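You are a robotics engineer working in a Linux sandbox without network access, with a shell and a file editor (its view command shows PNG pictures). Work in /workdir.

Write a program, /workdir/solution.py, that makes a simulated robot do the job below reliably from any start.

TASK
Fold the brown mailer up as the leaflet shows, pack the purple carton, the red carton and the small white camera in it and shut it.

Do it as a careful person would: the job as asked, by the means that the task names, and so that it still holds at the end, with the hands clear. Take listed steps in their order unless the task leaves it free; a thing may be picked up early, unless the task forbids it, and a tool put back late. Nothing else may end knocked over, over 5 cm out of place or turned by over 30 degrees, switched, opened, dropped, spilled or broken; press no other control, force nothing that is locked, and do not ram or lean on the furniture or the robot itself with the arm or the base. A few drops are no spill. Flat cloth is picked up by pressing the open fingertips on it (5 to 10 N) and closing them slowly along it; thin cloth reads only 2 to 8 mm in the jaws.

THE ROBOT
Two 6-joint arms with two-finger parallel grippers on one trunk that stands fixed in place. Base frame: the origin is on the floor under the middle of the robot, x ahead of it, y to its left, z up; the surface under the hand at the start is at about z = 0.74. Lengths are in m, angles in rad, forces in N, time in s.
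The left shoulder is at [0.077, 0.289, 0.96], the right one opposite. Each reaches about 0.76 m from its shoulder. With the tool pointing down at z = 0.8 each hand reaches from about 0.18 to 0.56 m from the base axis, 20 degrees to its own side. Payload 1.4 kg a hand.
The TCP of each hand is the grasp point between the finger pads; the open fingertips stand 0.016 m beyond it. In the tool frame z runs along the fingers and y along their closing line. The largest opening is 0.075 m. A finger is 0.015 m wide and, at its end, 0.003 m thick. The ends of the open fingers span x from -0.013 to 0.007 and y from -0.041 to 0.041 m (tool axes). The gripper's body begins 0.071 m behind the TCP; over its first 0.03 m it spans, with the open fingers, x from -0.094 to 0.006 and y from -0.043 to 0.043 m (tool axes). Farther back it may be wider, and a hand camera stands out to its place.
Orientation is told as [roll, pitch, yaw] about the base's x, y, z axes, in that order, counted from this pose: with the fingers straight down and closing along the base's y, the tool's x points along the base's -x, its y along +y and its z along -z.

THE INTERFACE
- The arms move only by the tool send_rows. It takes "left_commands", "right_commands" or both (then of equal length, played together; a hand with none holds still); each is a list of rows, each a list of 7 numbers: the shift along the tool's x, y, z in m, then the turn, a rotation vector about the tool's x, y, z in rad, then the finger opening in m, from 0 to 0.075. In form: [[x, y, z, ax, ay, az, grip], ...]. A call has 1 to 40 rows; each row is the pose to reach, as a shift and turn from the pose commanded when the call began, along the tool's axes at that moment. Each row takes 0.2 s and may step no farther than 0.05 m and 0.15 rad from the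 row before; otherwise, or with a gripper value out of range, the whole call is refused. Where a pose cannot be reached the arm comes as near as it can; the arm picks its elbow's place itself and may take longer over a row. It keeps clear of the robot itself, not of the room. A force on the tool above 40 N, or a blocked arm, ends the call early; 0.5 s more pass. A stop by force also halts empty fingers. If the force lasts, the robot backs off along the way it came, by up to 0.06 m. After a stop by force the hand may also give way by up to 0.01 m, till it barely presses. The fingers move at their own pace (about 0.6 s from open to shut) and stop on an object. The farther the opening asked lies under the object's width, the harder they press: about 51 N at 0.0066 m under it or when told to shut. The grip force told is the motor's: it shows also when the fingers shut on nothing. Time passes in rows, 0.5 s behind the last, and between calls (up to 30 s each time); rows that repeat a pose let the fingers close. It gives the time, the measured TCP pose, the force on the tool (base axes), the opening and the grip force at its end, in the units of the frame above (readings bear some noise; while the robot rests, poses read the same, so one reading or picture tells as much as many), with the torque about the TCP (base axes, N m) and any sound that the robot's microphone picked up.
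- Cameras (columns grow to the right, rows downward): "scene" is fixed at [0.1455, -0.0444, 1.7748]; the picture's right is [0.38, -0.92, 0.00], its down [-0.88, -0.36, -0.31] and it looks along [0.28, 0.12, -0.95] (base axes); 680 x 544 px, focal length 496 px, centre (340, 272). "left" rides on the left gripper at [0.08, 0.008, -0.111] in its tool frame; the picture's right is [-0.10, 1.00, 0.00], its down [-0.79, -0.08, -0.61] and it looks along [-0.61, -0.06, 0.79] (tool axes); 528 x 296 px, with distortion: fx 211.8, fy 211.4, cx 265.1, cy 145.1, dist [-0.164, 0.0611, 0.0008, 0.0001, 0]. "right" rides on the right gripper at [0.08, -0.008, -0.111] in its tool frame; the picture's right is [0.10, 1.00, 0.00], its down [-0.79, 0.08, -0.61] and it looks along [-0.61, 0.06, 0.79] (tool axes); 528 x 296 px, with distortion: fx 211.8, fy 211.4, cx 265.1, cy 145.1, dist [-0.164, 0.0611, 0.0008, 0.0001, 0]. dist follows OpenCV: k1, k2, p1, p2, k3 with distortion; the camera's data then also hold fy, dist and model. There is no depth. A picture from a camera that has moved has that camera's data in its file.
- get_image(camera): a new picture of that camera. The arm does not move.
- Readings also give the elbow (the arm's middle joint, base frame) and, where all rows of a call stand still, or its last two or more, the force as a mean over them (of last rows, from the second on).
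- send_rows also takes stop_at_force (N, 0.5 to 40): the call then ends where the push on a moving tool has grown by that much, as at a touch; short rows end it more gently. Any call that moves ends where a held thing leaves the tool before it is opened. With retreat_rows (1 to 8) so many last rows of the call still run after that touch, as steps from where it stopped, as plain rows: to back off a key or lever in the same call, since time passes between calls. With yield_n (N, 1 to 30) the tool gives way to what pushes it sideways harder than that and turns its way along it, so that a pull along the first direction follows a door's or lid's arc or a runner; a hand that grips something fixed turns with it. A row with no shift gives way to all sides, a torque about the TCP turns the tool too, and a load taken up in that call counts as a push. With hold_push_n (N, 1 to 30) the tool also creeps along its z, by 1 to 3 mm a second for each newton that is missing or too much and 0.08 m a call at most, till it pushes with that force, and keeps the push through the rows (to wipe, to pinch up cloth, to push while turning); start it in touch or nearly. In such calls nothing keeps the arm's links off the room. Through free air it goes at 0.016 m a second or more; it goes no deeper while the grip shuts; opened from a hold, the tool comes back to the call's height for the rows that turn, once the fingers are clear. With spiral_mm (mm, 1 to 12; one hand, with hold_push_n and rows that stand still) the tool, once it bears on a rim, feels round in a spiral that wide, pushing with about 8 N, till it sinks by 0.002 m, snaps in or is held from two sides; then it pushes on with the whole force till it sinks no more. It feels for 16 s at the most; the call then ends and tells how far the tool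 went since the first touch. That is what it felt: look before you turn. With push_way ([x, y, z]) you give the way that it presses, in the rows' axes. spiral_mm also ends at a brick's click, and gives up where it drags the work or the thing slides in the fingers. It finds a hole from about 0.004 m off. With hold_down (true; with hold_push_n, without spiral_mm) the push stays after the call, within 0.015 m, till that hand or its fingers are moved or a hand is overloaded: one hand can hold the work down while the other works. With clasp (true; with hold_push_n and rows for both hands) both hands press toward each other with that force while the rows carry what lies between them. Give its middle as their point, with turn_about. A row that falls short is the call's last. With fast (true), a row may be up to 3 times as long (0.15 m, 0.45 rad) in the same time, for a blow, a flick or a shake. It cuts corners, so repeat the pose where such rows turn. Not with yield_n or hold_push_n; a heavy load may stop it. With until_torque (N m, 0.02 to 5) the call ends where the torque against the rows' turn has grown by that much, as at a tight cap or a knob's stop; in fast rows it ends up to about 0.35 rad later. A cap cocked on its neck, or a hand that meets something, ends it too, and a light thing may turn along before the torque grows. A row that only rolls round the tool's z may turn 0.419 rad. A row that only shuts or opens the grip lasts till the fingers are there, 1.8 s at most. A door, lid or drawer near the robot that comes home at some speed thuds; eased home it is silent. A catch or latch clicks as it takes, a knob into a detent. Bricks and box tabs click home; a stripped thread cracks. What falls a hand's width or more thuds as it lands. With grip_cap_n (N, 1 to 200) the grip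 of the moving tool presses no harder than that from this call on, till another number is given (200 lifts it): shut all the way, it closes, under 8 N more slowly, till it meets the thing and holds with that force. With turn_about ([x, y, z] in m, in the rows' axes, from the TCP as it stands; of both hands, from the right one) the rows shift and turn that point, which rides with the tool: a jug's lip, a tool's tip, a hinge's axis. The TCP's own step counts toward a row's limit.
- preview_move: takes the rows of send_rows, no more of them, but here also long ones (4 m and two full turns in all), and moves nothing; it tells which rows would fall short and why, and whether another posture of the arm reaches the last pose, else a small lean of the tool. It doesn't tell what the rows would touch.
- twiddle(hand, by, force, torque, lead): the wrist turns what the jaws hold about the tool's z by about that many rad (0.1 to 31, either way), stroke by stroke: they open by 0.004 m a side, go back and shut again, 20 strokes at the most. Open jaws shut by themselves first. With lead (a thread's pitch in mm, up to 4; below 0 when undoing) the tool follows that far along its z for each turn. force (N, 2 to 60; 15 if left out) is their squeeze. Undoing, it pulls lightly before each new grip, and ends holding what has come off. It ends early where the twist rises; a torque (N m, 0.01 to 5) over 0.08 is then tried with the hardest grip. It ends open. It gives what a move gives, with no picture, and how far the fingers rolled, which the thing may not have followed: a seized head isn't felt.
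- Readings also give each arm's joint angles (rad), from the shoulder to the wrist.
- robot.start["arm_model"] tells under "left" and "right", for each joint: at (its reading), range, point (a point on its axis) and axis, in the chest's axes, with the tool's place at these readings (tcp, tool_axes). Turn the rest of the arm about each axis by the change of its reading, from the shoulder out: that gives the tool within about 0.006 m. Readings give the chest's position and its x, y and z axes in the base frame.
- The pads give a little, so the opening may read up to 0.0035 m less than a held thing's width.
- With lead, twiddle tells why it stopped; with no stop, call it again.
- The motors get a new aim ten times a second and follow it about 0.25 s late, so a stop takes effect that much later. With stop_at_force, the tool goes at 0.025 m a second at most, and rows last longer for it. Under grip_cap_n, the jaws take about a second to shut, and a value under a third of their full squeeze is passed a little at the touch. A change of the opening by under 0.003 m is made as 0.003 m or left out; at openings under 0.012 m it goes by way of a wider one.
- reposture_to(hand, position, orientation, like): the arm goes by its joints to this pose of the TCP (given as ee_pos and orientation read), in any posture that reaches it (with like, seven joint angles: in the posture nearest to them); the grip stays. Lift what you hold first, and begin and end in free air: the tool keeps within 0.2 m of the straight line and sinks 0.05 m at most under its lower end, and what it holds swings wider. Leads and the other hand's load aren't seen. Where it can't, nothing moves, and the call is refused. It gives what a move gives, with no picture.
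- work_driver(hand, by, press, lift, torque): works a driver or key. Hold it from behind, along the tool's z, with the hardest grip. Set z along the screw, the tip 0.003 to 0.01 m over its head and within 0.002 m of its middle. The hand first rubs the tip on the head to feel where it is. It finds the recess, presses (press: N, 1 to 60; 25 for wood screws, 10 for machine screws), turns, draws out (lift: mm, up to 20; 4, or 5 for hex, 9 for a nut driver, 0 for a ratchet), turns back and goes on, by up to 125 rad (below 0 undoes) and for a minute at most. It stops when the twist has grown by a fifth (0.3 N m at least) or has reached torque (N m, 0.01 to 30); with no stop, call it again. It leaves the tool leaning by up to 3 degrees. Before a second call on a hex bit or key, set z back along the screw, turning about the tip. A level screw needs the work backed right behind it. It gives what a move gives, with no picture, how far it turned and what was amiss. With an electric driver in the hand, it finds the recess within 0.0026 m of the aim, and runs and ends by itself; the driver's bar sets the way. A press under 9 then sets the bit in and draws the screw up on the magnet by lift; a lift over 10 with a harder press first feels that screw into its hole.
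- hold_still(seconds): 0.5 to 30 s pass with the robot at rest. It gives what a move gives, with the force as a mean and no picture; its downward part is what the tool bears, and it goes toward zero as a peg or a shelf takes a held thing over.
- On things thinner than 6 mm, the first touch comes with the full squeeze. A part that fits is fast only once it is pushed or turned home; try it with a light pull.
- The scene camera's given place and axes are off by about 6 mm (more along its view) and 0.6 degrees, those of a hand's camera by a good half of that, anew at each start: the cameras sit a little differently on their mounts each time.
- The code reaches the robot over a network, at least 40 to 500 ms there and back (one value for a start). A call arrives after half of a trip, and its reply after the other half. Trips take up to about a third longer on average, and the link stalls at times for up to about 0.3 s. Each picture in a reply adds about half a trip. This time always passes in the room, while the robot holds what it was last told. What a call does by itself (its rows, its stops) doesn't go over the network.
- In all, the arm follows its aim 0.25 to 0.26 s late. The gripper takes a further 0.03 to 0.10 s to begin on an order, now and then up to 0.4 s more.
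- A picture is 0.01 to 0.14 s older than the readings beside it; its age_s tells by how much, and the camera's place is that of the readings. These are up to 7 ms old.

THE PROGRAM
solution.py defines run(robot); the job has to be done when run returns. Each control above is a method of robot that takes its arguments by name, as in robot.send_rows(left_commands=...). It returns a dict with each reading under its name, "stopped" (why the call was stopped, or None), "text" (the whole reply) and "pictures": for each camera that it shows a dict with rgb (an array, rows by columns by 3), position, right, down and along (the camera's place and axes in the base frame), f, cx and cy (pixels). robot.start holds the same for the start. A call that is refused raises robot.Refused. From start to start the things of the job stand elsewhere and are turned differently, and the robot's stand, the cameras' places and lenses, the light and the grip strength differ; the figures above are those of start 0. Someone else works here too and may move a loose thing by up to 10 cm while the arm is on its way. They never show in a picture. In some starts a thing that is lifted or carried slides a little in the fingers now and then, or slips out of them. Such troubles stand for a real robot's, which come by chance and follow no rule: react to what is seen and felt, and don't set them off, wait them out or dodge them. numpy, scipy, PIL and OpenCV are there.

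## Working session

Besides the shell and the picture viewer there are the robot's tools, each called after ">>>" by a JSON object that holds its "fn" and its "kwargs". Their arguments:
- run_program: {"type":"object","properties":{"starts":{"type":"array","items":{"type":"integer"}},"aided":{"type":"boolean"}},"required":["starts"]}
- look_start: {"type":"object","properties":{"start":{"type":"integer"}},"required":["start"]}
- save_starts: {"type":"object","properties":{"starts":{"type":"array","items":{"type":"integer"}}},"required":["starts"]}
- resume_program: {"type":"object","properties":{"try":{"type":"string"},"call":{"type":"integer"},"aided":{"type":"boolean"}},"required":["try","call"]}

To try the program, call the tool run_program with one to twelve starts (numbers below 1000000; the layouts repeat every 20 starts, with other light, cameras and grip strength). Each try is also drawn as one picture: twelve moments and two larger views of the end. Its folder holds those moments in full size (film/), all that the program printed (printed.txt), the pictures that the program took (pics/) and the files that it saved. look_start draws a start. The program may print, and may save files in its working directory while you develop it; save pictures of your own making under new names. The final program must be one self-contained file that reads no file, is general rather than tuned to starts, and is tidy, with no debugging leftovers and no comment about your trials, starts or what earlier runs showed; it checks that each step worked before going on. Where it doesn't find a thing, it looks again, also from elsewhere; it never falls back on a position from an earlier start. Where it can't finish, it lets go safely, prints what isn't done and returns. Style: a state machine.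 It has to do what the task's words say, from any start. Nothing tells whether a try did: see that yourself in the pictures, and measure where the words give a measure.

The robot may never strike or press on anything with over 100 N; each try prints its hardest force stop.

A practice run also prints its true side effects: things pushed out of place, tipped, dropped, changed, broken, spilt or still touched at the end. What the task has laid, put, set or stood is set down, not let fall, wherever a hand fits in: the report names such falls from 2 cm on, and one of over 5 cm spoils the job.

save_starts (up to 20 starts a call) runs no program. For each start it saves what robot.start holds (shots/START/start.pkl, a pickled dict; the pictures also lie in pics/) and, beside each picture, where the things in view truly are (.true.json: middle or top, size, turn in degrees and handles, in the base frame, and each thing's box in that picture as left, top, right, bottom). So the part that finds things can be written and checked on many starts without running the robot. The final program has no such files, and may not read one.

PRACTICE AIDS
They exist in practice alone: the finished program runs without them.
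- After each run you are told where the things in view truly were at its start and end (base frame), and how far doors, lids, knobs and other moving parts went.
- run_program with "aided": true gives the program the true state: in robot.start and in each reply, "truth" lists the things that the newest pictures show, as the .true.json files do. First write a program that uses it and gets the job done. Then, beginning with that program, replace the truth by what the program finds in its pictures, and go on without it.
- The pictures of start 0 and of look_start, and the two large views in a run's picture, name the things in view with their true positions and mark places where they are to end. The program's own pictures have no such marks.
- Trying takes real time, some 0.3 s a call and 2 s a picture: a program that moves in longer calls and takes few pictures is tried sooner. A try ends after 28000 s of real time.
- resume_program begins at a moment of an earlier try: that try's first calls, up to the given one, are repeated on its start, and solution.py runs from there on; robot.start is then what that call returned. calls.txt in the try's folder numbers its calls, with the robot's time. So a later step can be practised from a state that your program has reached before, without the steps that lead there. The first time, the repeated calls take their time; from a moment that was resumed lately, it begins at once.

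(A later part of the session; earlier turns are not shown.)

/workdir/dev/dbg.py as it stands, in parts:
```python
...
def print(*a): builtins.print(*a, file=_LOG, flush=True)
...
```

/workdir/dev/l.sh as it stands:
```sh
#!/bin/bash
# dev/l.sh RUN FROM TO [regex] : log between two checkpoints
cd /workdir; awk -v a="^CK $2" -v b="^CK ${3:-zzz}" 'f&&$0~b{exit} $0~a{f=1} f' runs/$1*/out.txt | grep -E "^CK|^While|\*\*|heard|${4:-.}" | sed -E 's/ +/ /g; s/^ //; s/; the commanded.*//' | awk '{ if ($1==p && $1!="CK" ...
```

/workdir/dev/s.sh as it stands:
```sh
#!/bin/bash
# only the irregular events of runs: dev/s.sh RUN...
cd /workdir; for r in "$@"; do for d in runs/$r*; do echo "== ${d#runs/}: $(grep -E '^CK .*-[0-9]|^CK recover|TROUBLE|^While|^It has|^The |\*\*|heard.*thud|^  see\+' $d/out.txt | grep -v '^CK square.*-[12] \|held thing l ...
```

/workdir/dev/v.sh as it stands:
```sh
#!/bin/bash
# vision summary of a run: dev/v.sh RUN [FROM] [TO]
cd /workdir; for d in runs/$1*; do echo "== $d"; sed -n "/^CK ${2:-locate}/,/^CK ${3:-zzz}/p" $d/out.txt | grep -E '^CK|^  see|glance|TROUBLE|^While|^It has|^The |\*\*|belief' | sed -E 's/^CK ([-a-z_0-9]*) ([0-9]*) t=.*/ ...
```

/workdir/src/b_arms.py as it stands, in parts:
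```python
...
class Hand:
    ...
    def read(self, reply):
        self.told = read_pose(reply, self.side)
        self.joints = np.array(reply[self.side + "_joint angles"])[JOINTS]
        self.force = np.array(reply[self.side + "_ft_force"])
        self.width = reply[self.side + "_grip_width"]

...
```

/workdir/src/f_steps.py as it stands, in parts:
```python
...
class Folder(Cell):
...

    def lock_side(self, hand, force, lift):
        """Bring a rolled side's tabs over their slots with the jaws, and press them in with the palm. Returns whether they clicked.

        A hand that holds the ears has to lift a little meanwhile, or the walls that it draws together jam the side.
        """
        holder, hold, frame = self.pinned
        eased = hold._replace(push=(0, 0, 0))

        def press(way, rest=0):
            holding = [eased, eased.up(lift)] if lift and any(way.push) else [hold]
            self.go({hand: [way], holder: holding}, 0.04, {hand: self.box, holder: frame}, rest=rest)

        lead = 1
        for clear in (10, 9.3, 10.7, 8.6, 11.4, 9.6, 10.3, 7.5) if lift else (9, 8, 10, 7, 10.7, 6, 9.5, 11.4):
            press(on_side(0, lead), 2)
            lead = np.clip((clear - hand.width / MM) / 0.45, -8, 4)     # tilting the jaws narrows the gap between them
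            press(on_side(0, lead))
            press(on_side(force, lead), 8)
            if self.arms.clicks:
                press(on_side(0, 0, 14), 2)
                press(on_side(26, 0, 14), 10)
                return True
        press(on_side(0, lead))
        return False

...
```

>>> {"fn": "run_program", "kwargs": {"starts": [32,30,31,33,34,36], "aided": true}}

```text
start 32: the program ran to its end; ended at 1824 s after 544 calls; force stops 0; side effects: none; picture: runs/096_start32/film.png
truly, at the start (base frame, m): brown mailer middle [0.276, 0.034, 0.741], turned -101.0 degrees; purple carton middle [0.47, -0.195, 0.748], turned -90.0 degrees; brown mailer inside top [0.28, 0.034, 0.743], turned -101.0 degrees; red carton middle [0.577, -0.168, 0.748], turned -112.0 degrees; small white camera middle [0.454, 0.241, 0.754], turned -90.0 degrees; brown mailer left back ear middle [0.394, 0.141, 0.741], turned to 0.0 degrees (shut 90.0, open 0.0); brown mailer left outer wall middle [0.303, 0.171, 0.741], turned to 0.0 degrees (shut 90.0, open 0.0); brown mailer left wall top middle [0.31, 0.209, 0.741], turned to 0.0 degrees (shut 90.0, open 0.0); brown mailer left inner wall middle [0.317, 0.246, 0.741], turned to 0.0 degrees (shut 90.0, open 0.0); folded red t-shirt middle [0.303, -0.358, 0.771], turned -89.0 degrees; travel bottle middle [0.445, -0.386, 0.782], turned -90.0 degrees; brown mailer left lid wing middle [0.488, 0.113, 0.741], turned to 0.0 degrees (shut 90.0, open 0.0); brown mailer back wall middle [0.371, 0.016, 0.741], turned to -0.0 degrees (shut 90.0, open 0.0); folded yellow t-shirt middle [0.301, -0.355, 0.75], turned -91.0 degrees; travel bottle middle [0.503, -0.386, 0.782], turned -65.0 degrees; travel bottle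 middle [0.445, -0.328, 0.782], turned -65.0 degrees
truly, at the end (base frame, m): brown mailer middle [0.409, 0.018, 0.741], turned -100.0 degrees; purple carton middle [0.47, -0.212, 0.748], turned -91.0 degrees; brown mailer inside top [0.413, 0.017, 0.743], turned -100.0 degrees; red carton middle [0.617, -0.19, 0.748], turned -123.0 degrees; small white camera middle [0.54, 0.227, 0.754], turned -97.0 degrees; brown mailer left front ear middle [0.385, 0.123, 0.781], turned to 91.2 degrees (shut 90.0, open 0.0); brown mailer right inner wall middle [0.389, -0.096, 0.816], turned to 72.6 degrees (shut 90.0, open 0.0); brown mailer right wall top middle [0.383, -0.128, 0.8], turned to 35.7 degrees (shut 90.0, open 0.0); brown mailer right outer wall middle [0.387, -0.106, 0.769], turned to 51.0 degrees (shut 90.0, open 0.0); brown mailer right front ear middle [0.35, -0.073, 0.781], turned to 89.7 degrees (shut 90.0, open 0.0); brown mailer front wall middle [0.341, 0.03, 0.776], turned to 77.8 degrees (shut 90.0, open 0.0); brown mailer left outer wall middle [0.432, 0.155, 0.742], turned to 0.1 degrees (shut 90.0, open 0.0); brown mailer left back ear middle [0.493, 0.104, 0.785], turned to 91.2 degrees (shut 90.0, open 0.0); brown mailer right back ear middle [0.459, -0.092, 0.785], turned to 89.9 degrees (shut 90.0, open 0.0); brown mailer left wall top middle [0.439, 0.193, 0.742], turned to 0.0 degrees (shut 90.0, open 0.0); brown mailer left inner wall middle [0.445, 0.23, 0.751], turned to 14.9 degrees (shut 90.0, open 0.0)
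truly, parts that move: brown mailer left back ear turns from 90 (shut) to 0 (open) degrees: 0 at the start, 0 to 172 on the way, 91.2 at the end; brown mailer left outer wall turns from 90 (shut) to 0 (open) degrees: 0 at the start, 0 to 1.1 on the way, 0.1 at the end; brown mailer left wall top turns from 90 (shut) to 0 (open) degrees: 0 at the start, -0.8 to 0.4 on the way, 0 at the end; brown mailer left inner wall turns from 90 (shut) to 0 (open) degrees: 0 at the start, 0 to 37.7 on the way, 14.9 at the end; brown mailer left lid wing turns from 90 (shut) to 0 (open) degrees: 0 at the start, -1.5 to 0.1 on the way, -1.3 at the end; brown mailer back wall turns from 90 (shut) to 0 (open) degrees: -0 at the start, -0 to 92.2 on the way, 92.2 at the end; brown mailer right back ear turns from 90 (shut) to 0 (open) degrees: 0 at the start, 0 to 172 on the way, 89.9 at the end; brown mailer right outer wall turns from 90 (shut) to 0 (open) degrees: 0 at the start, 0 to 90.6 on the way, 51 at the end
END ears_in

start 30: the program ran to its end; ended at 882 s after 521 calls; force stops 0; side effects: none; picture: runs/096_start30/film.png
truly, at the start (base frame, m): brown mailer middle [0.421, 0.022, 0.741], turned -91.0 degrees; purple carton middle [0.52, -0.195, 0.748], turned -90.0 degrees; brown mailer inside top [0.425, 0.021, 0.743], turned -91.0 degrees; red carton middle [0.671, -0.187, 0.748], turned -92.0 degrees; small white camera middle [0.561, 0.281, 0.754], turned -73.0 degrees; brown mailer left front ear middle [0.327, 0.15, 0.741], turned to -0.0 degrees (shut 90.0, open 0.0); brown mailer right front ear middle [0.323, -0.105, 0.741], turned to -0.0 degrees (shut 90.0, open 0.0); brown mailer front wall middle [0.324, 0.023, 0.741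], turned to 0.0 degrees (shut 90.0, open 0.0); brown mailer left outer wall middle [0.422, 0.16, 0.741], turned to 0.0 degrees (shut 90.0, open 0.0); brown mailer left wall top middle [0.423, 0.199, 0.741], turned to 0.0 degrees (shut 90.0, open 0.0); brown mailer right wall top middle [0.418, -0.156, 0.741], turned to 0.0 degrees (shut 90.0, open 0.0); brown mailer right inner wall middle [0.418, -0.195, 0.741], turned to 0.0 degrees (shut 90.0, open 0.0); brown mailer right outer wall middle [0.419, -0.117, 0.741], turned to 0.0 degrees (shut 90.0, open 0.0); brown mailer left inner wall middle [0.423, 0.238, 0.741], turned to 0.0 degrees (shut 90.0, open 0.0); folded red t-shirt middle [0.353, -0.358, 0.771], turned -89.0 degrees; folded yellow t-shirt middle [0.351, -0.355, 0.75], turned -91.0 degrees
truly, at the end (base frame, m): brown mailer right wall top middle [0.397, -0.11, 0.813], turned to 88.8 degrees (shut 90.0, open 0.0); brown mailer left wall top middle [0.408, 0.09, 0.813], turned to 87.2 degrees (shut 90.0, open 0.0); brown mailer right front ear middle [0.363, -0.108, 0.776], turned to 89.6 degrees (shut 90.0, open 0.0); brown mailer right outer wall middle [0.397, -0.114, 0.777], turned to 89.6 degrees (shut 90.0, open 0.0); brown mailer right lid wing middle [0.399, -0.102, 0.784], turned to 91.2 degrees (shut 90.0, open 0.0); brown mailer right inner wall middle [0.397, -0.106, 0.778], turned to 90.6 degrees (shut 90.0, open 0.0); brown mailer left outer wall middle [0.408, 0.093, 0.777], turned to 89.6 degrees (shut 90.0, open 0.0); brown mailer left lid wing middle [0.409, 0.081, 0.784], turned to 92.0 degrees (shut 90.0, open 0.0); brown mailer left inner wall middle [0.408, 0.086, 0.778], turned to 92.2 degrees (shut 90.0, open 0.0); brown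 mailer lid middle [0.403, -0.01, 0.81], turned to 91.2 degrees (shut 90.0, open 0.0); brown mailer front wall middle [0.341, -0.007, 0.777], turned to 89.4 degrees (shut 90.0, open 0.0); brown mailer tuck flap middle [0.344, -0.007, 0.776], turned to 88.4 degrees (shut 90.0, open 0.0); travel bottle middle [0.495, -0.27, 0.782], turned -115.0 degrees; brown mailer back wall middle [0.463, -0.013, 0.777], turned to 91.0 degrees (shut 90.0, open 0.0); folded red t-shirt middle [0.353, -0.358, 0.771], turned -89.0 degrees; folded yellow t-shirt middle [0.351, -0.355, 0.75], turned -91.0 degrees
truly, parts that move: brown mailer left front ear turns from 90 (shut) to 0 (open) degrees: -0 at the start, -11.1 to 164.6 on the way, 89.6 at the end; brown mailer right front ear turns from 90 (shut) to 0 (open) degrees: -0 at the start, -11.1 to 165.4 on the way, 89.6 at the end; brown mailer front wall turns from 90 (shut) to 0 (open) degrees: 0 at the start, 0 to 140.4 on the way, 89.4 at the end; brown mailer left outer wall turns from 90 (shut) to 0 (open) degrees: 0 at the start, 0 to 90.5 on the way, 89.6 at the end; brown mailer left wall top turns from 90 (shut) to 0 (open) degrees: 0 at the start, -2.4 to 91.6 on the way, 87.2 at the end; brown mailer right wall top turns from 90 (shut) to 0 (open) degrees: 0 at the start, -1.5 to 98.1 on the way, 88.8 at the end; brown mailer right inner wall turns from 90 (shut) to 0 (open) degrees: 0 at the start, 0 to 105.8 on the way, 90.6 at the end; brown mailer right outer wall turns from 90 (shut) to 0 (open) degrees: 0 at the start, -1 to 90.4 on the way, 89.6 at the end
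END inspect

start 31: the program ran to its end; ended at 1662 s after 425 calls; force stops 0; side effects: none; picture: runs/096_start31/film.png
truly, at the start (base frame, m): brown mailer middle [0.369, 0.002, 0.741], turned -92.0 degrees; purple carton middle [0.495, -0.225, 0.748], turned -86.0 degrees; brown mailer inside top [0.373, 0.002, 0.743], turned -92.0 degrees; red carton middle [0.634, -0.232, 0.748], turned -119.0 degrees; small white camera middle [0.483, 0.225, 0.754], turned -85.0 degrees; brown mailer left front ear middle [0.277, 0.133, 0.741], turned to -0.0 degrees (shut 90.0, open 0.0); brown mailer left outer wall middle [0.373, 0.141, 0.741], turned to 0.0 degrees (shut 90.0, open 0.0); brown mailer left wall top middle [0.375, 0.18, 0.741], turned to 0.0 degrees (shut 90.0, open 0.0); brown mailer front wall middle [0.272, 0.005, 0.741], turned to 0.0 degrees (shut 90.0, open 0.0); brown mailer left inner wall middle [0.376, 0.218, 0.741], turned to 0.0 degrees (shut 90.0, open 0.0); brown mailer left back ear middle [0.469, 0.126, 0.741], turned to 0.0 degrees (shut 90.0, open 0.0); brown mailer right front ear middle [0.269, -0.122, 0.741], turned to -0.0 degrees (shut 90.0, open 0.0); brown mailer back wall middle [0.466, -0.001, 0.741], turned to -0.0 degrees (shut 90.0, open 0.0); brown mailer right wall top middle [0.363, -0.176, 0.741], turned to 0.0 degrees (shut 90.0, open 0.0); brown mailer right inner wall middle [0.362, -0.214, 0.741], turned to 0.0 degrees (shut 90.0, open 0.0); brown mailer right outer wall middle [0.364, -0.137, 0.741], turned to 0.0 degrees (shut 90.0, open 0.0)
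truly, at the end (base frame, m): brown mailer middle [0.423, -0.027, 0.742], turned -88.0 degrees; purple carton middle [0.514, -0.241, 0.748], turned -92.0 degrees; brown mailer inside top [0.427, -0.027, 0.743], turned -88.0 degrees; red carton middle [0.634, -0.232, 0.748], turned -119.0 degrees; small white camera middle [0.505, 0.221, 0.754], turned -88.0 degrees; brown mailer left front ear middle [0.379, 0.071, 0.78], turned to 90.4 degrees (shut 90.0, open 0.0); brown mailer right inner wall middle [0.427, -0.143, 0.816], turned to 69.4 degrees (shut 90.0, open 0.0); brown mailer right wall top middle [0.428, -0.175, 0.8], turned to 38.4 degrees (shut 90.0, open 0.0); brown mailer front wall middle [0.355, -0.029, 0.776], turned to 79.8 degrees (shut 90.0, open 0.0); brown mailer left outer wall middle [0.418, 0.112, 0.742], turned to 0.3 degrees (shut 90.0, open 0.0); brown mailer right outer wall middle [0.428, -0.153, 0.769], turned to 50.7 degrees (shut 90.0, open 0.0); brown mailer right front ear middle [0.386, -0.129, 0.78], turned to 88.9 degrees (shut 90.0, open 0.0); brown mailer left back ear middle [0.488, 0.075, 0.785], turned to 90.4 degrees (shut 90.0, open 0.0); brown mailer left wall top middle [0.416, 0.151, 0.742], turned to -0.0 degrees (shut 90.0, open 0.0); brown mailer right back ear middle [0.495, -0.124, 0.785], turned to 89.9 degrees (shut 90.0, open 0.0); brown mailer left inner wall middle [0.415, 0.188, 0.75], turned to 13.1 degrees (shut 90.0, open 0.0)
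truly, parts that move: brown mailer left front ear turns from 90 (shut) to 0 (open) degrees: -0 at the start, -10.7 to 164.8 on the way, 90.4 at the end; brown mailer left outer wall turns from 90 (shut) to 0 (open) degrees: 0 at the start, -0.2 to 1.1 on the way, 0.3 at the end; brown mailer left wall top turns from 90 (shut) to 0 (open) degrees: 0 at the start, -0.8 to 0.3 on the way, -0 at the end; brown mailer front wall turns from 90 (shut) to 0 (open) degrees: 0 at the start, 0 to 140.2 on the way, 79.8 at the end; brown mailer left inner wall turns from 90 (shut) to 0 (open) degrees: 0 at the start, 0 to 35.2 on the way, 13.1 at the end; brown mailer left back ear turns from 90 (shut) to 0 (open) degrees: 0 at the start, 0 to 172 on the way, 90.4 at the end; brown mailer right front ear turns from 90 (shut) to 0 (open) degrees: -0 at the start, -10.7 to 165.7 on the way, 88.9 at the end; brown mailer back wall turns from 90 (shut) to 0 (open) degrees: -0 at the start, -0 to 92.2 on the way, 91.1 at the end
END recover

start 33: the program ran to its end; ended at 2108 s after 480 calls; force stops 1, the hardest at 40 N; side effects: none; picture: runs/096_start33/film.png
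truly, at the start (base frame, m): brown mailer middle [0.321, 0.004, 0.741], turned -93.0 degrees; purple carton middle [0.47, -0.195, 0.748], turned -90.0 degrees; brown mailer inside top [0.325, 0.004, 0.743], turned -93.0 degrees; red carton middle [0.61, -0.164, 0.748], turned -67.0 degrees; small white camera middle [0.448, 0.221, 0.754], turned -95.0 degrees; brown mailer right wall top middle [0.31, -0.174, 0.741], turned to 0.0 degrees (shut 90.0, open 0.0); brown mailer right outer wall middle [0.312, -0.135, 0.741], turned to 0.0 degrees (shut 90.0, open 0.0); brown mailer right back ear middle [0.409, -0.129, 0.741], turned to 0.0 degrees (shut 90.0, open 0.0); brown mailer right inner wall middle [0.308, -0.212, 0.741], turned to 0.0 degrees (shut 90.0, open 0.0); travel bottle middle [0.445, -0.27, 0.782], turned -115.0 degrees; brown mailer left outer wall middle [0.329, 0.143, 0.741], turned to 0.0 degrees (shut 90.0, open 0.0); travel bottle middle [0.503, -0.27, 0.782], turned -90.0 degrees; brown mailer right front ear middle [0.218, -0.118, 0.741], turned to -0.0 degrees (shut 90.0, open 0.0); travel bottle middle [0.445, -0.328, 0.782], turned -65.0 degrees; brown mailer left wall top middle [0.331, 0.181, 0.741], turned to 0.0 degrees (shut 90.0, open 0.0); brown mailer right lid wing middle [0.506, -0.126, 0.741], turned to 0.0 degrees (shut 90.0, open 0.0)
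truly, at the end (base frame, m): brown mailer middle [0.408, 0.022, 0.741], turned -96.0 degrees; purple carton middle [0.479, -0.197, 0.748], turned -94.0 degrees; red carton middle [0.612, -0.167, 0.748], turned -69.0 degrees; small white camera middle [0.498, 0.239, 0.754], turned -91.0 degrees; brown mailer right inner wall middle [0.395, -0.105, 0.832], turned to 18.5 degrees (shut 90.0, open 0.0); brown mailer left wall top middle [0.418, 0.121, 0.812], turned to 91.4 degrees (shut 90.0, open 0.0); brown mailer right lid wing middle [0.46, -0.103, 0.873], turned to -1.0 degrees (shut 90.0, open 0.0); brown mailer left front ear middle [0.384, 0.125, 0.776], turned to 89.6 degrees (shut 90.0, open 0.0); brown mailer right wall top middle [0.393, -0.125, 0.8], turned to 54.5 degrees (shut 90.0, open 0.0); brown mailer left inner wall middle [0.418, 0.117, 0.777], turned to 88.0 degrees (shut 90.0, open 0.0); brown mailer left outer wall middle [0.418, 0.125, 0.777], turned to 89.6 degrees (shut 90.0, open 0.0); brown mailer front wall middle [0.347, 0.028, 0.777], turned to 90.0 degrees (shut 90.0, open 0.0); brown mailer right outer wall middle [0.395, -0.104, 0.769], turned to 50.4 degrees (shut 90.0, open 0.0); brown mailer right front ear middle [0.364, -0.073, 0.776], turned to 92.6 degrees (shut 90.0, open 0.0); brown mailer left back ear middle [0.452, 0.118, 0.776], turned to 89.5 degrees (shut 90.0, open 0.0); brown mailer left lid wing middle [0.485, 0.133, 0.873], turned to -1.0 degrees (shut 90.0, open 0.0)
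truly, parts that move: brown mailer right wall top turns from 90 (shut) to 0 (open) degrees: 0 at the start, -0.9 to 54.8 on the way, 54.5 at the end; brown mailer right outer wall turns from 90 (shut) to 0 (open) degrees: 0 at the start, -0.1 to 90.7 on the way, 50.4 at the end; brown mailer right back ear turns from 90 (shut) to 0 (open) degrees: 0 at the start, 0 to 172 on the way, 98.3 at the end; brown mailer right inner wall turns from 90 (shut) to 0 (open) degrees: 0 at the start, 0 to 36.9 on the way, 18.5 at the end; brown mailer left outer wall turns from 90 (shut) to 0 (open) degrees: 0 at the start, -0.1 to 90.6 on the way, 89.6 at the end; brown mailer right front ear turns from 90 (shut) to 0 (open) degrees: -0 at the start, -11 to 164.7 on the way, 92.6 at the end; brown mailer left wall top turns from 90 (shut) to 0 (open) degrees: 0 at the start, -3.2 to 92.8 on the way, 91.4 at the end; brown mailer right lid wing turns from 90 (shut) to 0 (open) degrees: 0 at the start, -1.5 to 0 on the way, -1 at the end
END ears_in

start 34: the program ran to its end; ended at 390 s after 285 calls; force stops 0; side effects: none; picture: runs/096_start34/film.png
truly, at the start (base frame, m): brown mailer middle [0.259, 0.011, 0.741], turned -88.0 degrees; purple carton middle [0.479, -0.221, 0.748], turned -106.0 degrees; brown mailer inside top [0.263, 0.011, 0.743], turned -88.0 degrees; red carton middle [0.624, -0.238, 0.748], turned -109.0 degrees; small white camera middle [0.429, 0.212, 0.754], turned -75.0 degrees; brown mailer back wall middle [0.356, 0.014, 0.741], turned to -0.0 degrees (shut 90.0, open 0.0); brown mailer left back ear middle [0.35, 0.142, 0.741], turned to 0.0 degrees (shut 90.0, open 0.0); brown mailer left outer wall middle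 [0.254, 0.15, 0.741], turned to 0.0 degrees (shut 90.0, open 0.0); brown mailer left wall top middle [0.252, 0.188, 0.741], turned to 0.0 degrees (shut 90.0, open 0.0); brown mailer lid middle [0.451, 0.017, 0.741], turned to -0.0 degrees (shut 90.0, open 0.0); brown mailer left lid wing middle [0.447, 0.136, 0.741], turned to 0.0 degrees (shut 90.0, open 0.0); brown mailer front wall middle [0.162, 0.007, 0.741], turned to 0.0 degrees (shut 90.0, open 0.0); brown mailer left inner wall middle [0.251, 0.227, 0.741], turned to 0.0 degrees (shut 90.0, open 0.0); brown mailer left front ear middle [0.158, 0.135, 0.741], turned to -0.0 degrees (shut 90.0, open 0.0); brown mailer right back ear middle [0.359, -0.113, 0.741], turned to 0.0 degrees (shut 90.0, open 0.0); brown mailer right wall top middle [0.265, -0.167, 0.741], turned to 0.0 degrees (shut 90.0, open 0.0)
truly, at the end (base frame, m): brown mailer middle [0.388, -0.012, 0.742], turned -96.0 degrees; purple carton middle [0.48, -0.243, 0.748], turned -102.0 degrees; brown mailer inside top [0.392, -0.013, 0.743], turned -96.0 degrees; red carton middle [0.624, -0.238, 0.748], turned -109.0 degrees; small white camera middle [0.5, 0.209, 0.754], turned -94.0 degrees; brown mailer left front ear middle [0.326, 0.123, 0.772], turned to -1.0 degrees (shut 90.0, open 0.0); brown mailer left outer wall middle [0.403, 0.126, 0.741], turned to -0.0 degrees (shut 90.0, open 0.0); brown mailer left wall top middle [0.407, 0.165, 0.742], turned to 0.2 degrees (shut 90.0, open 0.0); brown mailer right front ear middle [0.326, -0.105, 0.784], turned to 92.0 degrees (shut 90.0, open 0.0); brown mailer left inner wall middle [0.411, 0.203, 0.742], turned to 0.1 degrees (shut 90.0, open 0.0); brown mailer left back ear middle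 [0.497, 0.104, 0.742], turned to 0.0 degrees (shut 90.0, open 0.0); brown mailer right inner wall middle [0.364, -0.226, 0.75], turned to 14.5 degrees (shut 90.0, open 0.0); brown mailer right wall top middle [0.369, -0.189, 0.742], turned to -0.1 degrees (shut 90.0, open 0.0); brown mailer right outer wall middle [0.373, -0.15, 0.742], turned to 0.0 degrees (shut 90.0, open 0.0); brown mailer front wall middle [0.312, -0.004, 0.773], turned to 64.6 degrees (shut 90.0, open 0.0); brown mailer back wall middle [0.484, -0.023, 0.741], turned to 0.0 degrees (shut 90.0, open 0.0)
truly, parts that move: brown mailer back wall turns from 90 (shut) to 0 (open) degrees: -0 at the start, -0 to -0 on the way, 0 at the end; brown mailer left back ear turns from 90 (shut) to 0 (open) degrees: 0 at the start, 0 to 0.1 on the way, 0 at the end; brown mailer left outer wall turns from 90 (shut) to 0 (open) degrees: 0 at the start, 0 to 0.1 on the way, -0 at the end; brown mailer left wall top turns from 90 (shut) to 0 (open) degrees: 0 at the start, 0 to 0.3 on the way, 0.2 at the end; brown mailer lid turns from 90 (shut) to 0 (open) degrees: -0 at the start, -0 to -0 on the way, 0 at the end; brown mailer left lid wing turns from 90 (shut) to 0 (open) degrees: 0 at the start, 0 to 0 on the way, 0 at the end; brown mailer front wall turns from 90 (shut) to 0 (open) degrees: 0 at the start, 0 to 137.1 on the way, 64.6 at the end; brown mailer left inner wall turns from 90 (shut) to 0 (open) degrees: 0 at the start, 0 to 0.1 on the way, 0.1 at the end
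END back_ear

start 36: the program ran to its end; ended at 870 s after 558 calls; force stops 1, the hardest at 40 N; side effects: none; picture: runs/096_start36/film.png
truly, at the start (base frame, m): brown mailer middle [0.357, 0.079, 0.741], turned -91.0 degrees; purple carton middle [0.481, -0.14, 0.748], turned -76.0 degrees; brown mailer inside top [0.361, 0.079, 0.743], turned -91.0 degrees; red carton middle [0.599, -0.141, 0.748], turned -76.0 degrees; small white camera middle [0.5, 0.323, 0.754], turned -99.0 degrees; brown mailer left outer wall middle [0.36, 0.218, 0.741], turned to 0.0 degrees (shut 90.0, open 0.0); brown mailer left wall top middle [0.361, 0.257, 0.741], turned to 0.0 degrees (shut 90.0, open 0.0); brown mailer left front ear middle [0.265, 0.209, 0.741], turned to -0.0 degrees (shut 90.0, open 0.0); brown mailer left inner wall middle [0.362, 0.295, 0.741], turned to 0.0 degrees (shut 90.0, open 0.0); brown mailer left back ear middle [0.456, 0.204, 0.741], turned to 0.0 degrees (shut 90.0, open 0.0); folded red t-shirt middle [0.303, -0.308, 0.771], turned -89.0 degrees; brown mailer front wall middle [0.26, 0.082, 0.741], turned to 0.0 degrees (shut 90.0, open 0.0); brown mailer back wall middle [0.454, 0.077, 0.741], turned to -0.0 degrees (shut 90.0, open 0.0); folded yellow t-shirt middle [0.301, -0.305, 0.75], turned -91.0 degrees; travel bottle middle [0.445, -0.336, 0.782], turned -90.0 degrees; brown mailer left lid wing middle [0.553, 0.193, 0.741], turned to 0.0 degrees (shut 90.0, open 0.0)
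truly, at the end (base frame, m): brown mailer right wall top middle [0.402, -0.099, 0.813], turned to 88.9 degrees (shut 90.0, open 0.0); brown mailer left wall top middle [0.405, 0.101, 0.813], turned to 87.8 degrees (shut 90.0, open 0.0); brown mailer right front ear middle [0.368, -0.099, 0.776], turned to 89.5 degrees (shut 90.0, open 0.0); brown mailer right outer wall middle [0.402, -0.103, 0.777], turned to 89.6 degrees (shut 90.0, open 0.0); brown mailer right lid wing middle [0.404, -0.091, 0.784], turned to 91.4 degrees (shut 90.0, open 0.0); brown mailer left outer wall middle [0.405, 0.104, 0.777], turned to 89.6 degrees (shut 90.0, open 0.0); brown mailer right inner wall middle [0.402, -0.096, 0.778], turned to 90.5 degrees (shut 90.0, open 0.0); brown mailer left lid wing middle [0.406, 0.091, 0.784], turned to 93.0 degrees (shut 90.0, open 0.0); brown mailer left inner wall middle [0.405, 0.097, 0.778], turned to 91.6 degrees (shut 90.0, open 0.0); travel bottle middle [0.445, -0.22, 0.782], turned -115.0 degrees; brown mailer lid middle [0.404, 0.001, 0.81], turned to 91.2 degrees (shut 90.0, open 0.0); brown mailer front wall middle [0.342, 0.002, 0.777], turned to 89.3 degrees (shut 90.0, open 0.0); brown mailer tuck flap middle [0.345, 0.002, 0.776], turned to 88.5 degrees (shut 90.0, open 0.0); travel bottle middle [0.445, -0.278, 0.782], turned -65.0 degrees; travel bottle middle [0.503, -0.22, 0.782], turned -90.0 degrees; folded red t-shirt middle [0.303, -0.308, 0.771], turned -89.0 degrees
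truly, parts that move: brown mailer left outer wall turns from 90 (shut) to 0 (open) degrees: 0 at the start, -0.2 to 90.5 on the way, 89.6 at the end; brown mailer left wall top turns from 90 (shut) to 0 (open) degrees: 0 at the start, -1 to 90.8 on the way, 87.8 at the end; brown mailer left front ear turns from 90 (shut) to 0 (open) degrees: -0 at the start, -6.4 to 163.8 on the way, 89.6 at the end; brown mailer left inner wall turns from 90 (shut) to 0 (open) degrees: 0 at the start, 0 to 114 on the way, 91.6 at the end; brown mailer left back ear turns from 90 (shut) to 0 (open) degrees: 0 at the start, 0 to 172 on the way, 89.6 at the end; brown mailer front wall turns from 90 (shut) to 0 (open) degrees: 0 at the start, 0 to 138.1 on the way, 89.3 at the end; brown mailer back wall turns from 90 (shut) to 0 (open) degrees: -0 at the start, -0 to 92.1 on the way, 91 at the end; brown mailer left lid wing turns from 90 (shut) to 0 (open) degrees: 0 at the start, -3.2 to 172 on the way, 93 at the end
END inspect
```

```bash
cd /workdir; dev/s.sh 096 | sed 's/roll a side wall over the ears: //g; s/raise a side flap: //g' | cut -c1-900
```

```text
== 096_start30: side_lock_l-1@276|ears_in_l-1@330|pick_l1-1@459|DONE t=869
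== 096_start31: make_room_r-1@106|ears_in_r-1@234|side_lock_r-1@283|side_lock_r-2@308|! lock a side wall in its slots: the tabs of the right side do not click in.|recover_r@333|ears_in_r-2@338|! turn in an ear that would keep a side flap down: the mailer cannot be made out.|recover_r-1@346|! get the hands clear and see how the mailer stands: the mailer cannot be made out.|recover_r-2@355|! get the hands clear and see how the mailer stands: the mailer cannot be made out.|recover_r-3@364|! get the hands clear and see how the mailer stands: the mailer cannot be made out.|recover_r-4@373|ears_in_r-3@378|! turn in an ear that would keep a side flap down: the mailer cannot be made out.|recover_r-5@386|ears_in_r-4@391|! turn in an ear that would keep a side flap down: the mailer cannot be made out.|recover_r-6@399|ears_in_r-5@404|! turn in an ear that would keep a side flap down: the mailer can
== 096_start32: crease_side_r-1@76|crease_side_r-2@100|crease_side_r-3@124|crease_side_r-4@154|make_room_r-1@222|back_ear_r-1@244|side_lock_r-1@410|side_lock_r-2@435|! lock a side wall in its slots: the tabs of the right side do not click in.|recover_r@460|! get the hands clear and see how the mailer stands: the mailer cannot be made out.|recover_r-1@469|! get the hands clear and see how the mailer stands: the mailer cannot be made out.|recover_r-2@478|! get the hands clear and see how the mailer stands: the mailer cannot be made out.|recover_r-3@487|! get the hands clear and see how the mailer stands: the mailer cannot be made out.|recover_r-4@496|! get the hands clear and see how the mailer stands: the mailer cannot be made out.|recover_r-5@505|ears_in_r-1@510|! turn in an ear that would keep a side flap down: the mailer cannot be made out.|recover_r-6@518|! get the hands clear and see
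== 096_start33: make_room_l-1@114| * 297 stopped in row 2 (right hand): the force on the tool passed its limit at 40 N (the readings are from after the|side_lock_r-1@326|side_lock_r-2@351|! lock a side wall in its slots: the tabs of the right side do not click in.|recover_r@376|ears_in_r-1@381|! turn in an ear that would keep a side flap down: the mailer cannot be made out.|recover_r-1@389|ears_in_r-2@394|! turn in an ear that would keep a side flap down: the mailer cannot be made out.|recover_r-2@402|ears_in_r-3@407|! turn in an ear that would keep a side flap down: the mailer cannot be made out.|recover_r-3@415|ears_in_r-4@420|! turn in an ear that would keep a side flap down: the mailer cannot be made out.|recover_r-4@428|ears_in_r-5@433|! turn in an ear that would keep a side flap down: the mailer cannot be made out.|recover_r-5@441|! get the hands clear and see how the mailer stands
== 096_start34: front_ear_r-1@110|front_ear_r-2@119|front_ear_r-3@128|front_ear_r-4@138|front_ear_r-5@150|make_room_r-1@168|back_ear_r-1@190|back_ear_r-2@203|back_ear_r-3@216|back_ear_r-4@229|back_ear_r-5@242|back_ear_r-6@255|back_ear_r-7@268|It has not been possible to fold a back ear in. Not done: fold the mailer up, pack the purple carton, pack the red carto t=367
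== 096_start36: square_l-3@35| * 88 stopped in row 4 (left hand): the force on the tool passed its limit at 40 N (the readings are from after the |front_wall_l-1@117|ears_in_l-1@282|ears_in_r-1@329|ears_in_l-2@365|pick_r2-1@463|DONE t=857
```

```bash
cd /workdir && dev/l.sh 096_start31 clamp_l side_over_r 'clamp|leave|see|lift|drive' 1300; echo; dev/l.sh 096_start31 side_over_r side_lock_r-1 . 3300 | sed 's/lock_side//; s/\[30 100 22\]//g'
```

```text
CK clamp_l 206 t=326|clamp_ears 207 l[-5 93 38] e[-5 -1 -5] w48.4 F1|215 l[-1 93 19] e[-4 1 1] w4.0 F8 rFE=77|216 l[3 94 12] e[-3 2 -1] w4.0 F10 lFE=96 rBE=72 lBE=95 front=83 whicam+[4 0 0 0 0]|217 l[4 94 9] e[-2 3 -4] w3.6 F13 box+[3 0 -1 -1 0] whicam+[3 -1 0 0 0]|clamp 219 l[2 96 9] e[-1 -0 -4] w2.4 F14 lFE=94|leave_ear 220 r[24 108 54] e[-2 5 -2] w16.0 F1 rFE=79 rBE=75 rW=-6|221 r[10 98 105] e[0 -0 -0] w30.0 F-1 rBE=98 rW=-1 lid=-6 box+[3 0 1 1 0] purcar+[4 0 0 -2 0]|see 224 r[-15 150 125] e[-1 2 -2] w75.2 F0 lBE=93|front:84/84 back:92/92 m7 [0 -2 1] #
ears_in_r 226 t=354|see 229 r[-15 150 125] e[-2 0 -1] w75.2 F1 purcar+[3 0 0 1 0]|rFE:81/79 rBE:97/98 m3 [-0 -1 -0] #
ears_in_r-1 234 t=370|see rFE:91/93 rBE:98/98 m2 [0 -1 -0] # 
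side_up_r 239 t=380|drive 243 r[-10 243 24] e[-0 -0 2] w49.6 F-1 router=4 rT=4 rinner=15|244 r[-10 220 67] e[0 1 1] w40.0 F-2 router=14 rT=10 rinner=24|245 r[-10 177 111] e[0 -0 1] w30.4 F-1 router=38 rT=12 rinner=26|246 r[-10 127 130] e[-0 -1 2] w23.2 F0 router=65 rT=10 rinner=24|lift_side 247 r[-10 245 112] e[2 2 2] w45.6 F-2 rT=1 rinner=12|248 r[-10 240 72] e[-3 2 -0] w0.0 F1 router=28|see flap [29] q0.27

CK side_over_r 249 t=395|roll_side 250 r[-10 125 106] e[-1 -4 2] w12.0 F2 router=75 rT=6 rinner=18|251 r[-10 96 89] e[-0 -4 3] w23.6 F5 router=91 rT=14 rinner=28 rW=-4|drive 252 r[-10 91 85] e[-1 -4 3] w24.0 F8 rT=25 rinner=31|253 r[-10 86 78] e[-1 -1 3] w24.0 F12 rT=39 rinner=36|254 r[-8 57 77] e[-4 -0 -3] w49.6 F3 rT=49 rinner=50 rBE=101 lBE=91 rW=-2|255 r[-4 57 60] e[-7 -2 -3] w49.6 F5 rinner=70|256 r[2 60 44] e[-8 -1 -1] w44.4 F4 rinner=86 rBE=103|257 r[14 72 32] e[-8 -2 -2] w32.8 F3 rinner=105 rBE=96 box+[3 0 0 2 0]|258 r[29 90 27] e[-10 -2 -5] w15.2 F2 rT=52 rFE=90 rinner=122 rBE=90
side_lock_r 258 t=411| 259 r e[-8 -2 -0] w9.6 F3 T57.1 v95.9 rT=57 box+[3 1 -1 1 0]|260 r e[-7 -2 -0] w10.8 F5 T57.6 v94.9 rinner=120|261 r e[-13 0 -9] w11.2 F27 T69.3 v95.5 rT=69 lFE=90 rinner=110|262 r e[-6 -2 -1] w10.8 F5 T68.9 v95.1|263 r e[-5 -3 -0] w9.2 F7 T66.9 v96.9 rT=67 rinner=113|264 r e[-9 -3 -6] w8.8 F25 T66.4 v96.9|265 r e[-5 -4 -1] w8.8 F6 T66.4 v96.9|266 r e[-4 -3 -1] w8.4 F1 T63.9 v97.0 rT=64 lFE=92 rinner=116|267 r e[-12 -0 -7] w8.4 F18 T64.4 v96.9 lFE=90 box+[2 1 4 0 2]|268 r e[-6 1 0] w8.4 F-2 T64.3 v97.1 box+[-1 -4 -4 -1 -2]|269 r e[-7 1 -0] w8.4 F2 T64.9 v97.0|270 r e[-10 3 -6] w8.4 F25 T65.3 v97.0|271 r e[-7 1 -1] w8.4 F4 T65.2 v97.0|272 r e[-7 1 -1] w8.4 F3 T64.2 v97.1|273 r e[-13 3 -7] w8.4 F21 T64.4 v96.9 box+[0 0 3 0 1]|274 r e[-7 2 0] w8.4 F3 T64.1 v97.1|275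 r e[-6 2 -0] w8.4 F4 T64.4 v97.1 box+[0 -2 -3 1 -1]|276 r e[-11 3 -7] w8.4 F26 T65.3 v97.0|277 r e[-6 4 -1] w8.4 F4 T64.7 v97.0|278 r e[-6 2 -1] w8.4 F6 T64.0 v97.1|279 r e[-12 4 -7] w8.4 F24 T64.2 v97.1 box+[0 1 3 0 1]|280 r e[-6 3 -0] w8.4 F1 T63.9 v97.0|281 r e[-6 2 0] w8.8 F6 T64.9 v97.0|282 r e[-11 3 -8] w8.8 F26 T65.4 v97.0 rinner=114|283 r e[-6 2 -1] w8.8 F7 T65.1 v97.0
```

```bash
cd /workdir && dev/l.sh 096_start32 side_over_r side_lock_r-1 . 2000 | sed 's/lock_side//; s/\[30 100 22\]//g'; echo;  dev/l.sh 096_start33 side_up_r side_lock_r-1 . 2300 | sed 's/lock_side//; s/\[30 100 22\]//g'
```

```text
CK side_over_r 373 t=681|roll_side 374 r[-10 125 106] e[2 -3 0] w11.6 F2 router=75 rinner=22|375 r[-10 96 89] e[-0 -3 2] w23.8 F4 router=87 rinner=39 rW=-4|drive 376 r[-10 91 85] e[-1 -4 3] w23.6 F7 router=90 rinner=44|377 r[-10 86 78] e[-2 -0 8] w23.8 F19 rFE=94|378 r[-8 57 77] e[-2 -2 11] w50.2 F15 rBE=102 rinner=61 rFE=102|379 r[-4 57 60] e[-13 3 -16] w50.4 F2 rBE=99 rinner=112 rFE=96|380 r[2 60 44] e[-13 2 -9] w44.2 F2 rinner=121|381 r[14 72 32] e[-10 0 -5] w33.8 F0 rBE=92 lBE=93 rinner=135 lFE=93 rFE=92|382 r[29 90 27] e[-14 1 -2] w15.4 F4 rBE=90 lBE=91 rinner=128 lFE=91 rFE=90 box+[7 -1 -1 4 0]
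side_lock_r 382 t=696| 383 r e[-14 1 1] w11.4 F6 T1.3 v45.1 rinner=124|384 r e[-12 2 1] w11.8 F7 T1.3 v43.9|385 r e[-16 4 -7] w12.0 F28 T1.3 v41.7 lBE=89 rinner=120 lFE=89|386 r e[-11 3 -0] w11.6 F7 T1.3 v41.5|387 r e[-12 3 0] w12.6 F7 T1.3 v41.4|388 r e[-16 4 -7] w13.0 F28 T1.3 v41.2|389 r e[-12 4 0] w13.2 F7 T1.3 v41.0 rinner=118|390 r e[-12 2 1] w13.2 F7 T1.3 v40.9|391 r e[-16 4 -7] w13.6 F28 T1.3 v40.8|392 r e[-11 4 -0] w13.4 F6 T1.3 v40.8|393 r e[-11 1 3] w14.0 F9 T1.3 v40.8 lBE=91 lFE=91 box+[3 2 2 -1 1]|394 r e[-16 -3 -6] w14.0 F26 T1.3 v40.6 box+[2 4 -1 -1 -1] whicam+[5 1 0 3 0]|395 r e[-13 -3 0] w13.6 F7 T1.3 v40.8|** STOP 396 stopped in row 1 (right hand): the held thing left the tool|lock_side 399 r e[-12 -7 1] w8.8 F4 T1.3 v41.6 lBE=93 rinner=120 lFE=93|400 r e[-15 -7 -6] w8.8 F28 T1.3 v41.4 box+[3 2 -1 0 0]|401 r e[-11 -7 0] w8.8 F6 T1.3 v41.5|402 r e[-10 -7 0] w8.6 F4 T1.3 v41.9|403 r e[-16 -4 -6] w8.4 F23 T1.3 v41.1 box+[0 0 3 1 1]|404 r e[-10 -4 -0] w8.4 F0 T1.3 v41.3 box+[-2 -3 -3 1 -1]|405 r e[-9 -4 0] w8.8 F8 T1.3 v41.5|406 r e[-16 -1 -6] w8.8 F24 T1.3 v40.9 lBE=91 rinner=118 lFE=91 box+[0 -1 3 -1 2]|407 r[30 100 22
CK side_up_r 279 t=549|side_up 280 r[-10 245 90] e[1 -2 1] w59.8 F0|get_under 281 r[-10 259 12] e[-3 -1 -1] w59.8 F1|282 r[-10 259 2] e[-3 0 1] w59.6 F8|drive 283 r[-10 243 24] e[-0 -1 3] w49.9 F-1 router=3 rT=3 rinner=19|284 r[-10 220 67] e[1 3 -0] w40.0 F-2 router=12 rT=8 rinner=28|285 r[-10 177 111] e[1 -2 1] w30.4 F-2 router=36 rT=12 rinner=33|286 r[-10 127 130] e[-0 -3 0] w21.6 F0 router=64 rT=10 rinner=30|lift_side 287 r[-10 245 112] e[0 2 1] w44.6 F-0 rT=1 rinner=17|288 r[-10 240 72] e[-2 1 -4] w0.0 F1|see flap [31] q0.31
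side_over_r 289 t=567|roll_side 290 r[-10 125 106] e[-1 -1 3] w12.1 F3 router=71 rinner=25|291 r[-10 96 89] e[-1 -8 6] w23.8 F3 router=90 rinner=34|drive 292 r[-10 91 85] e[-3 -6 4] w23.8 F7|293 r[-10 86 78] e[-1 -1 10] w23.8 F19 rBE=96 rFE=95|294 r[-8 57 77] e[-2 -3 12] w49.7 F14 rBE=102 rinner=36 rFE=102|295 r[-4 57 60] e[-7 -2 25] w49.7 F28|296 r[2 60 44] e[-12 -4 35] w46.1 F36|** STOP 297 stopped in row 2 (right hand): the force on the tool passed its limit at 40 N (the readings are from after the|drive 300 r[14 72 32] e[7 -15 45] w33.5 F29 box+[14 10 0 7 0]|301 r[29 90 27] e[19 -25 51] w16.0 F14 rBE=105 rinner=29 rFE=104 box+[9 6 0 4 0]
side_lock_r 301 t=589| 302 r e[34 -24 55] w10.8 F20 T1.3 v69.8 rBE=102 rinner=25 rFE=102|303 r e[36 -24 55] w11.0 F17 T1.3 v69.8|304 r e[32 -18 46] w11.0 F33 T1.3 v70.0 rBE=100 rFE=100|305 r e[36 -23 55] w11.0 F16 T1.3 v71.2 rFE=95|306 r e[36 -23 54] w11.0 F15 T1.3 v71.6|307 r e[32 -17 46] w11.0 F34 T1.3 v71.6|308 r e[36 -23 54] w11.0 F12 T1.3 v72.1 rFE=93|309 r e[35 -24 55] w10.6 F12 T1.3 v72.9 rinner=23|310 r e[31 -17 46] w10.6 F31 T1.3 v72.9|311 r e[36 -24 55] w10.6 F13 T1.3 v72.9|312 r e[39 -26 56] w10.8 F15 T1.3 v72.9|313 r e[36 -19 46] w11.0 F30 T1.3 v72.9|314 r e[39 -24 55] w11.0 F12 T1.3 v72.9|315 r e[39 -24 56] w10.6 F10 T1.3 v73.5|316 r e[34 -18 45] w10.4 F28 T1.3 v73.5|317 r e[38 -24 55] w10.4 F12 T1.3 v74.7|318 r e[39 -25 55] w10.6 F14 T1.3 v73.5|319 r e[36 -18 46] w11.0 F30 T1.3 v73.5|320 r e[40 -23 55] w11.0 F13 T1.3 v74.5|321 r e[39 -21 54] w10.6 F12 T1.3 v80
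```

```bash
cd /workdir && dev/v.sh 096_start34 hold_flat | cut -c1-1100; dev/l.sh 096_start34 front_ear_r front_ear_r-2 . 1300; echo; dev/l.sh 096_start34 back_ear_r back_ear_r-1 . 1300
```

```text
== runs/096_start34
hold_flat_l@51  belief [17 0 -1] bench [406 -14 -8] m2 [1 -0 -0] crease_side_r@56 m1 [1 -1 -0] front_wall_r@71 front:78/78 m2 [0 -1 0] front_ear_r@99 rFE:-14/92 m2 [-1 -1 0] front_ear_r-1@110 rFE:38/92 m1 [-1 -1 0] front_ear_r-2@119 rFE:48/92 m1 [-1 -2 0] front_ear_r-3@128 rFE:46/92 m0 [-1 -2 0] front_ear_r-4@138 rFE:36/92 m1 [-1 -1 0] front_ear_r-5@150 rFE:95/92 m0 [-1 -1 0] make_room_r@159  pur q96 [113 200] e[-1 -1 1]  pur q90 [115 200] e[0 -1 1] make_room_r-1@168  pur q96 [117 219] e[1 -1 -1]  red q93 [261 200] e[3 -1 -0] back_ear_r@172 rBE:70/98 m1 [-1 -1 0] back_ear_r-1@190 rBE:70/100 m1 [-0 -0 0] back_ear_r-2@203 rBE:70/99 m0 [-0 -0 0] back_ear_r-3@216 rBE:71/101 m0 [-0 -0 0] back_ear_r-4@229 rBE:71/101 m1 [-0 -0 0] back_ear_r-5@242 rBE:71/101 m1 [0 -0 0] back_ear_r-6@255 rBE:71/100 m1 [0 0 0] back_ear_r-7@268 rBE:71/102 m0 [0 0 0] It has not been possible to fold a back ear in. Not done: fold the mailer up, pack the purple carton, pack the red carton, pack th
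CK front_ear_r 99 t=121|front_ear 100 r[-70 145 120] e[0 1 -0] w62.9 F-0|fold_front_ear 101 r[-72 139 59] e[-3 -0 -1] w35.8 F0|pinch 106 r[-56 137 51] e[4 1 -2] w3.2 F-0 rFE=24 front=80|fold_front_ear 107 r[-58 61 50] e[-0 -7 -0] w2.5 F-2 rFE=166 front=83|108 r[-27 101 108] e[3 1 -1] w23.7 F-1 rFE=92 front=78|see rFE:-14/92 m2 [-1 -1 0] # 
front_ear_r-1 110 t=141|front_ear 111 r[-70 145 120] e[-1 2 0] w54.7 F-1|fold_front_ear 112 r[-81 138 57] e[-3 -0 -2] w35.7 F0|pinch 115 r[-56 137 51] e[-2 -0 -2] w0.0 F0|fold_front_ear 116 r[-61 61 50] e[3 -1 0] w0.0 F-1 rFE=150 front=59|117 r[-27 101 108] e[1 1 1] w23.9 F-1 rFE=92 front=64|see rFE:38/92 m1 [-1 -1 0] # 

CK back_ear_r 172 t=250|back_ear 173 r[80 165 90] e[-0 -0 -1] w50.3 F-0|flick 174 r[90 165 12] e[-1 0 -3] w50.3 F2|175 r[90 165 2] e[-2 0 0] w50.3 F7|176 r[90 156 2] e[-3 -4 1] w50.7 F4|177 r[90 147 34] e[-3 1 -7] w50.5 F-0 rBE=23|178 r[90 165 38] e[1 2 0] w50.3 F-1 rBE=6|get_under 179 r[90 165 12] e[1 2 3] w60.3 F1|180 r[90 165 2] e[-1 2 1] w60.2 F4|drive 181 r[90 151 11] e[-1 1 2] w50.0 F-1 rBE=14|182 r[90 131 34] e[1 9 -0] w39.1 F-0 rBE=41|183 r[90 106 45] e[1 -12 7] w28.3 F-0 rBE=98|184 r[90 85 43] e[-1 -6 2] w22.4 F1 rBE=117|185 r[90 68 31] e[-0 -6 0] w22.3 F1 rBE=146|186 r[90 58 12] e[-1 -3 1] w22.3 F3 rBE=172|turn_over 187 r[90 58 12] e[-1 -2 -0] w22.3 F6|188 r[90 125 82] e[1 1 1] w33.3 F-2 rBE=98|see rBE:70/98 m1 [-1 -1 0] # 
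```

```bash
cd /workdir && cat > dev/k2.py <<'E'
import re,sys,glob
for pat in sys.argv[1:]:
  for d in sorted(glob.glob(f'runs/{pat}*')):
    txt=open(d+'/out.txt').read(); out=[]
    for m in re.finditer(r'CK side_lock_([lr]) .*?(?=\nCK |\Z)',txt,re.S):
        s=m[1]+':'; click=False
        for l in m[0].split('\n'):
            if 'heard click' in l: click=True
            r=re.search(r'lock_side \d+ .*e\[(\S+) (\S+) (\S+)\] w(\S+) F(\S+) T(\S+) v(\S+)',l)
            if r and int(r[5])>15:
                s+=f' {r[4]}/{float(r[6]):.0f}/{float(r[7])-90:.1f}' if float(r[7])>85 else f' {r[4]}'
                if click: s+='!'; break
        out.append(s)
    print(d[5:8]+d[-2:],' | '.join(out))
E
python3 dev/k2.py 092 094 096
```

```text
09221 l: 10.6/92/7.0! | r: 14.5/73/6.9 14.3/73/6.9 14.2/74/6.9 14.0/74/7.0 12.8/80/7.0!
09222 r: 10.9/64/6.9 11.2/68/7.0 10.2/92/7.0! | l: 14.4/76/6.9 14.4/79/7.0 14.4/80/7.0!
09223 l: 9.5/91/7.0! | r: 15.1/79/7.0 15.1/80/7.0!
09225 r: 10.6/82/6.9! | l: 13.7/77/7.0 13.4/79/7.0 12.3/80/7.0!
09227 r: 10.3/92/6.9! | l: 11.3/69/5.6 13.7/80/6.9!
09228 l: 10.5/68/7.0 10.5/69/7.0 10.2/69/5.8 10.9/69/7.0 10.2/71/6.4 10.2/91/7.0! | r: 11.6!
09423 l: 9.9/92/7.0! | r: 15.1/80/7.0!
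09424 l: 10.9/81/7.0! | r: 11.8/69/5.7 14.3/78/6.9 14.3/79/7.0 14.3/80/7.0!
09426 r: 11.1/69/7.0 10.6/92/6.9! | l: 14.3/69/1.6 12.9/81/7.0!
09429 r: 11.0/92/6.9! | l: 13.5/76/7.0 13.3/78/6.9 11.8/80/7.0!
09430 l: 10.1/85/7.0! | r: 14.4/84/6.9!
09432 
09630 l: 11.7/62/6.9 12.5/62/6.9 11.3/66/6.9 12.5/66/7.0 10.9/67/6.9 10.1/69/7.0 10.1/69/7.0 12.9/68/6.9 | r: 14.4/76/6.9 14.4/77/6.9 14.4/78/7.0 14.0/80/7.0!
09631 r: 11.2/69/5.5 8.8/66/6.9 8.4/64/6.9 8.4/65/7.0 8.4/64/6.9 8.4/65/7.0 8.4/64/7.1 8.8/65/7.0
09632 r: 12.0 13.0 13.6 14.0 8.8 8.4 8.8 9.0
09633 l: 10.4/93/7.0! | r: 10.8 11.0 11.0 11.0 11.0 10.6 11.0 10.4 11.0 10.6 10.4
09634 
09636 l: 12.2/69/2.1 10.6/81/7.0! | r: 10.8/86/6.9!
```

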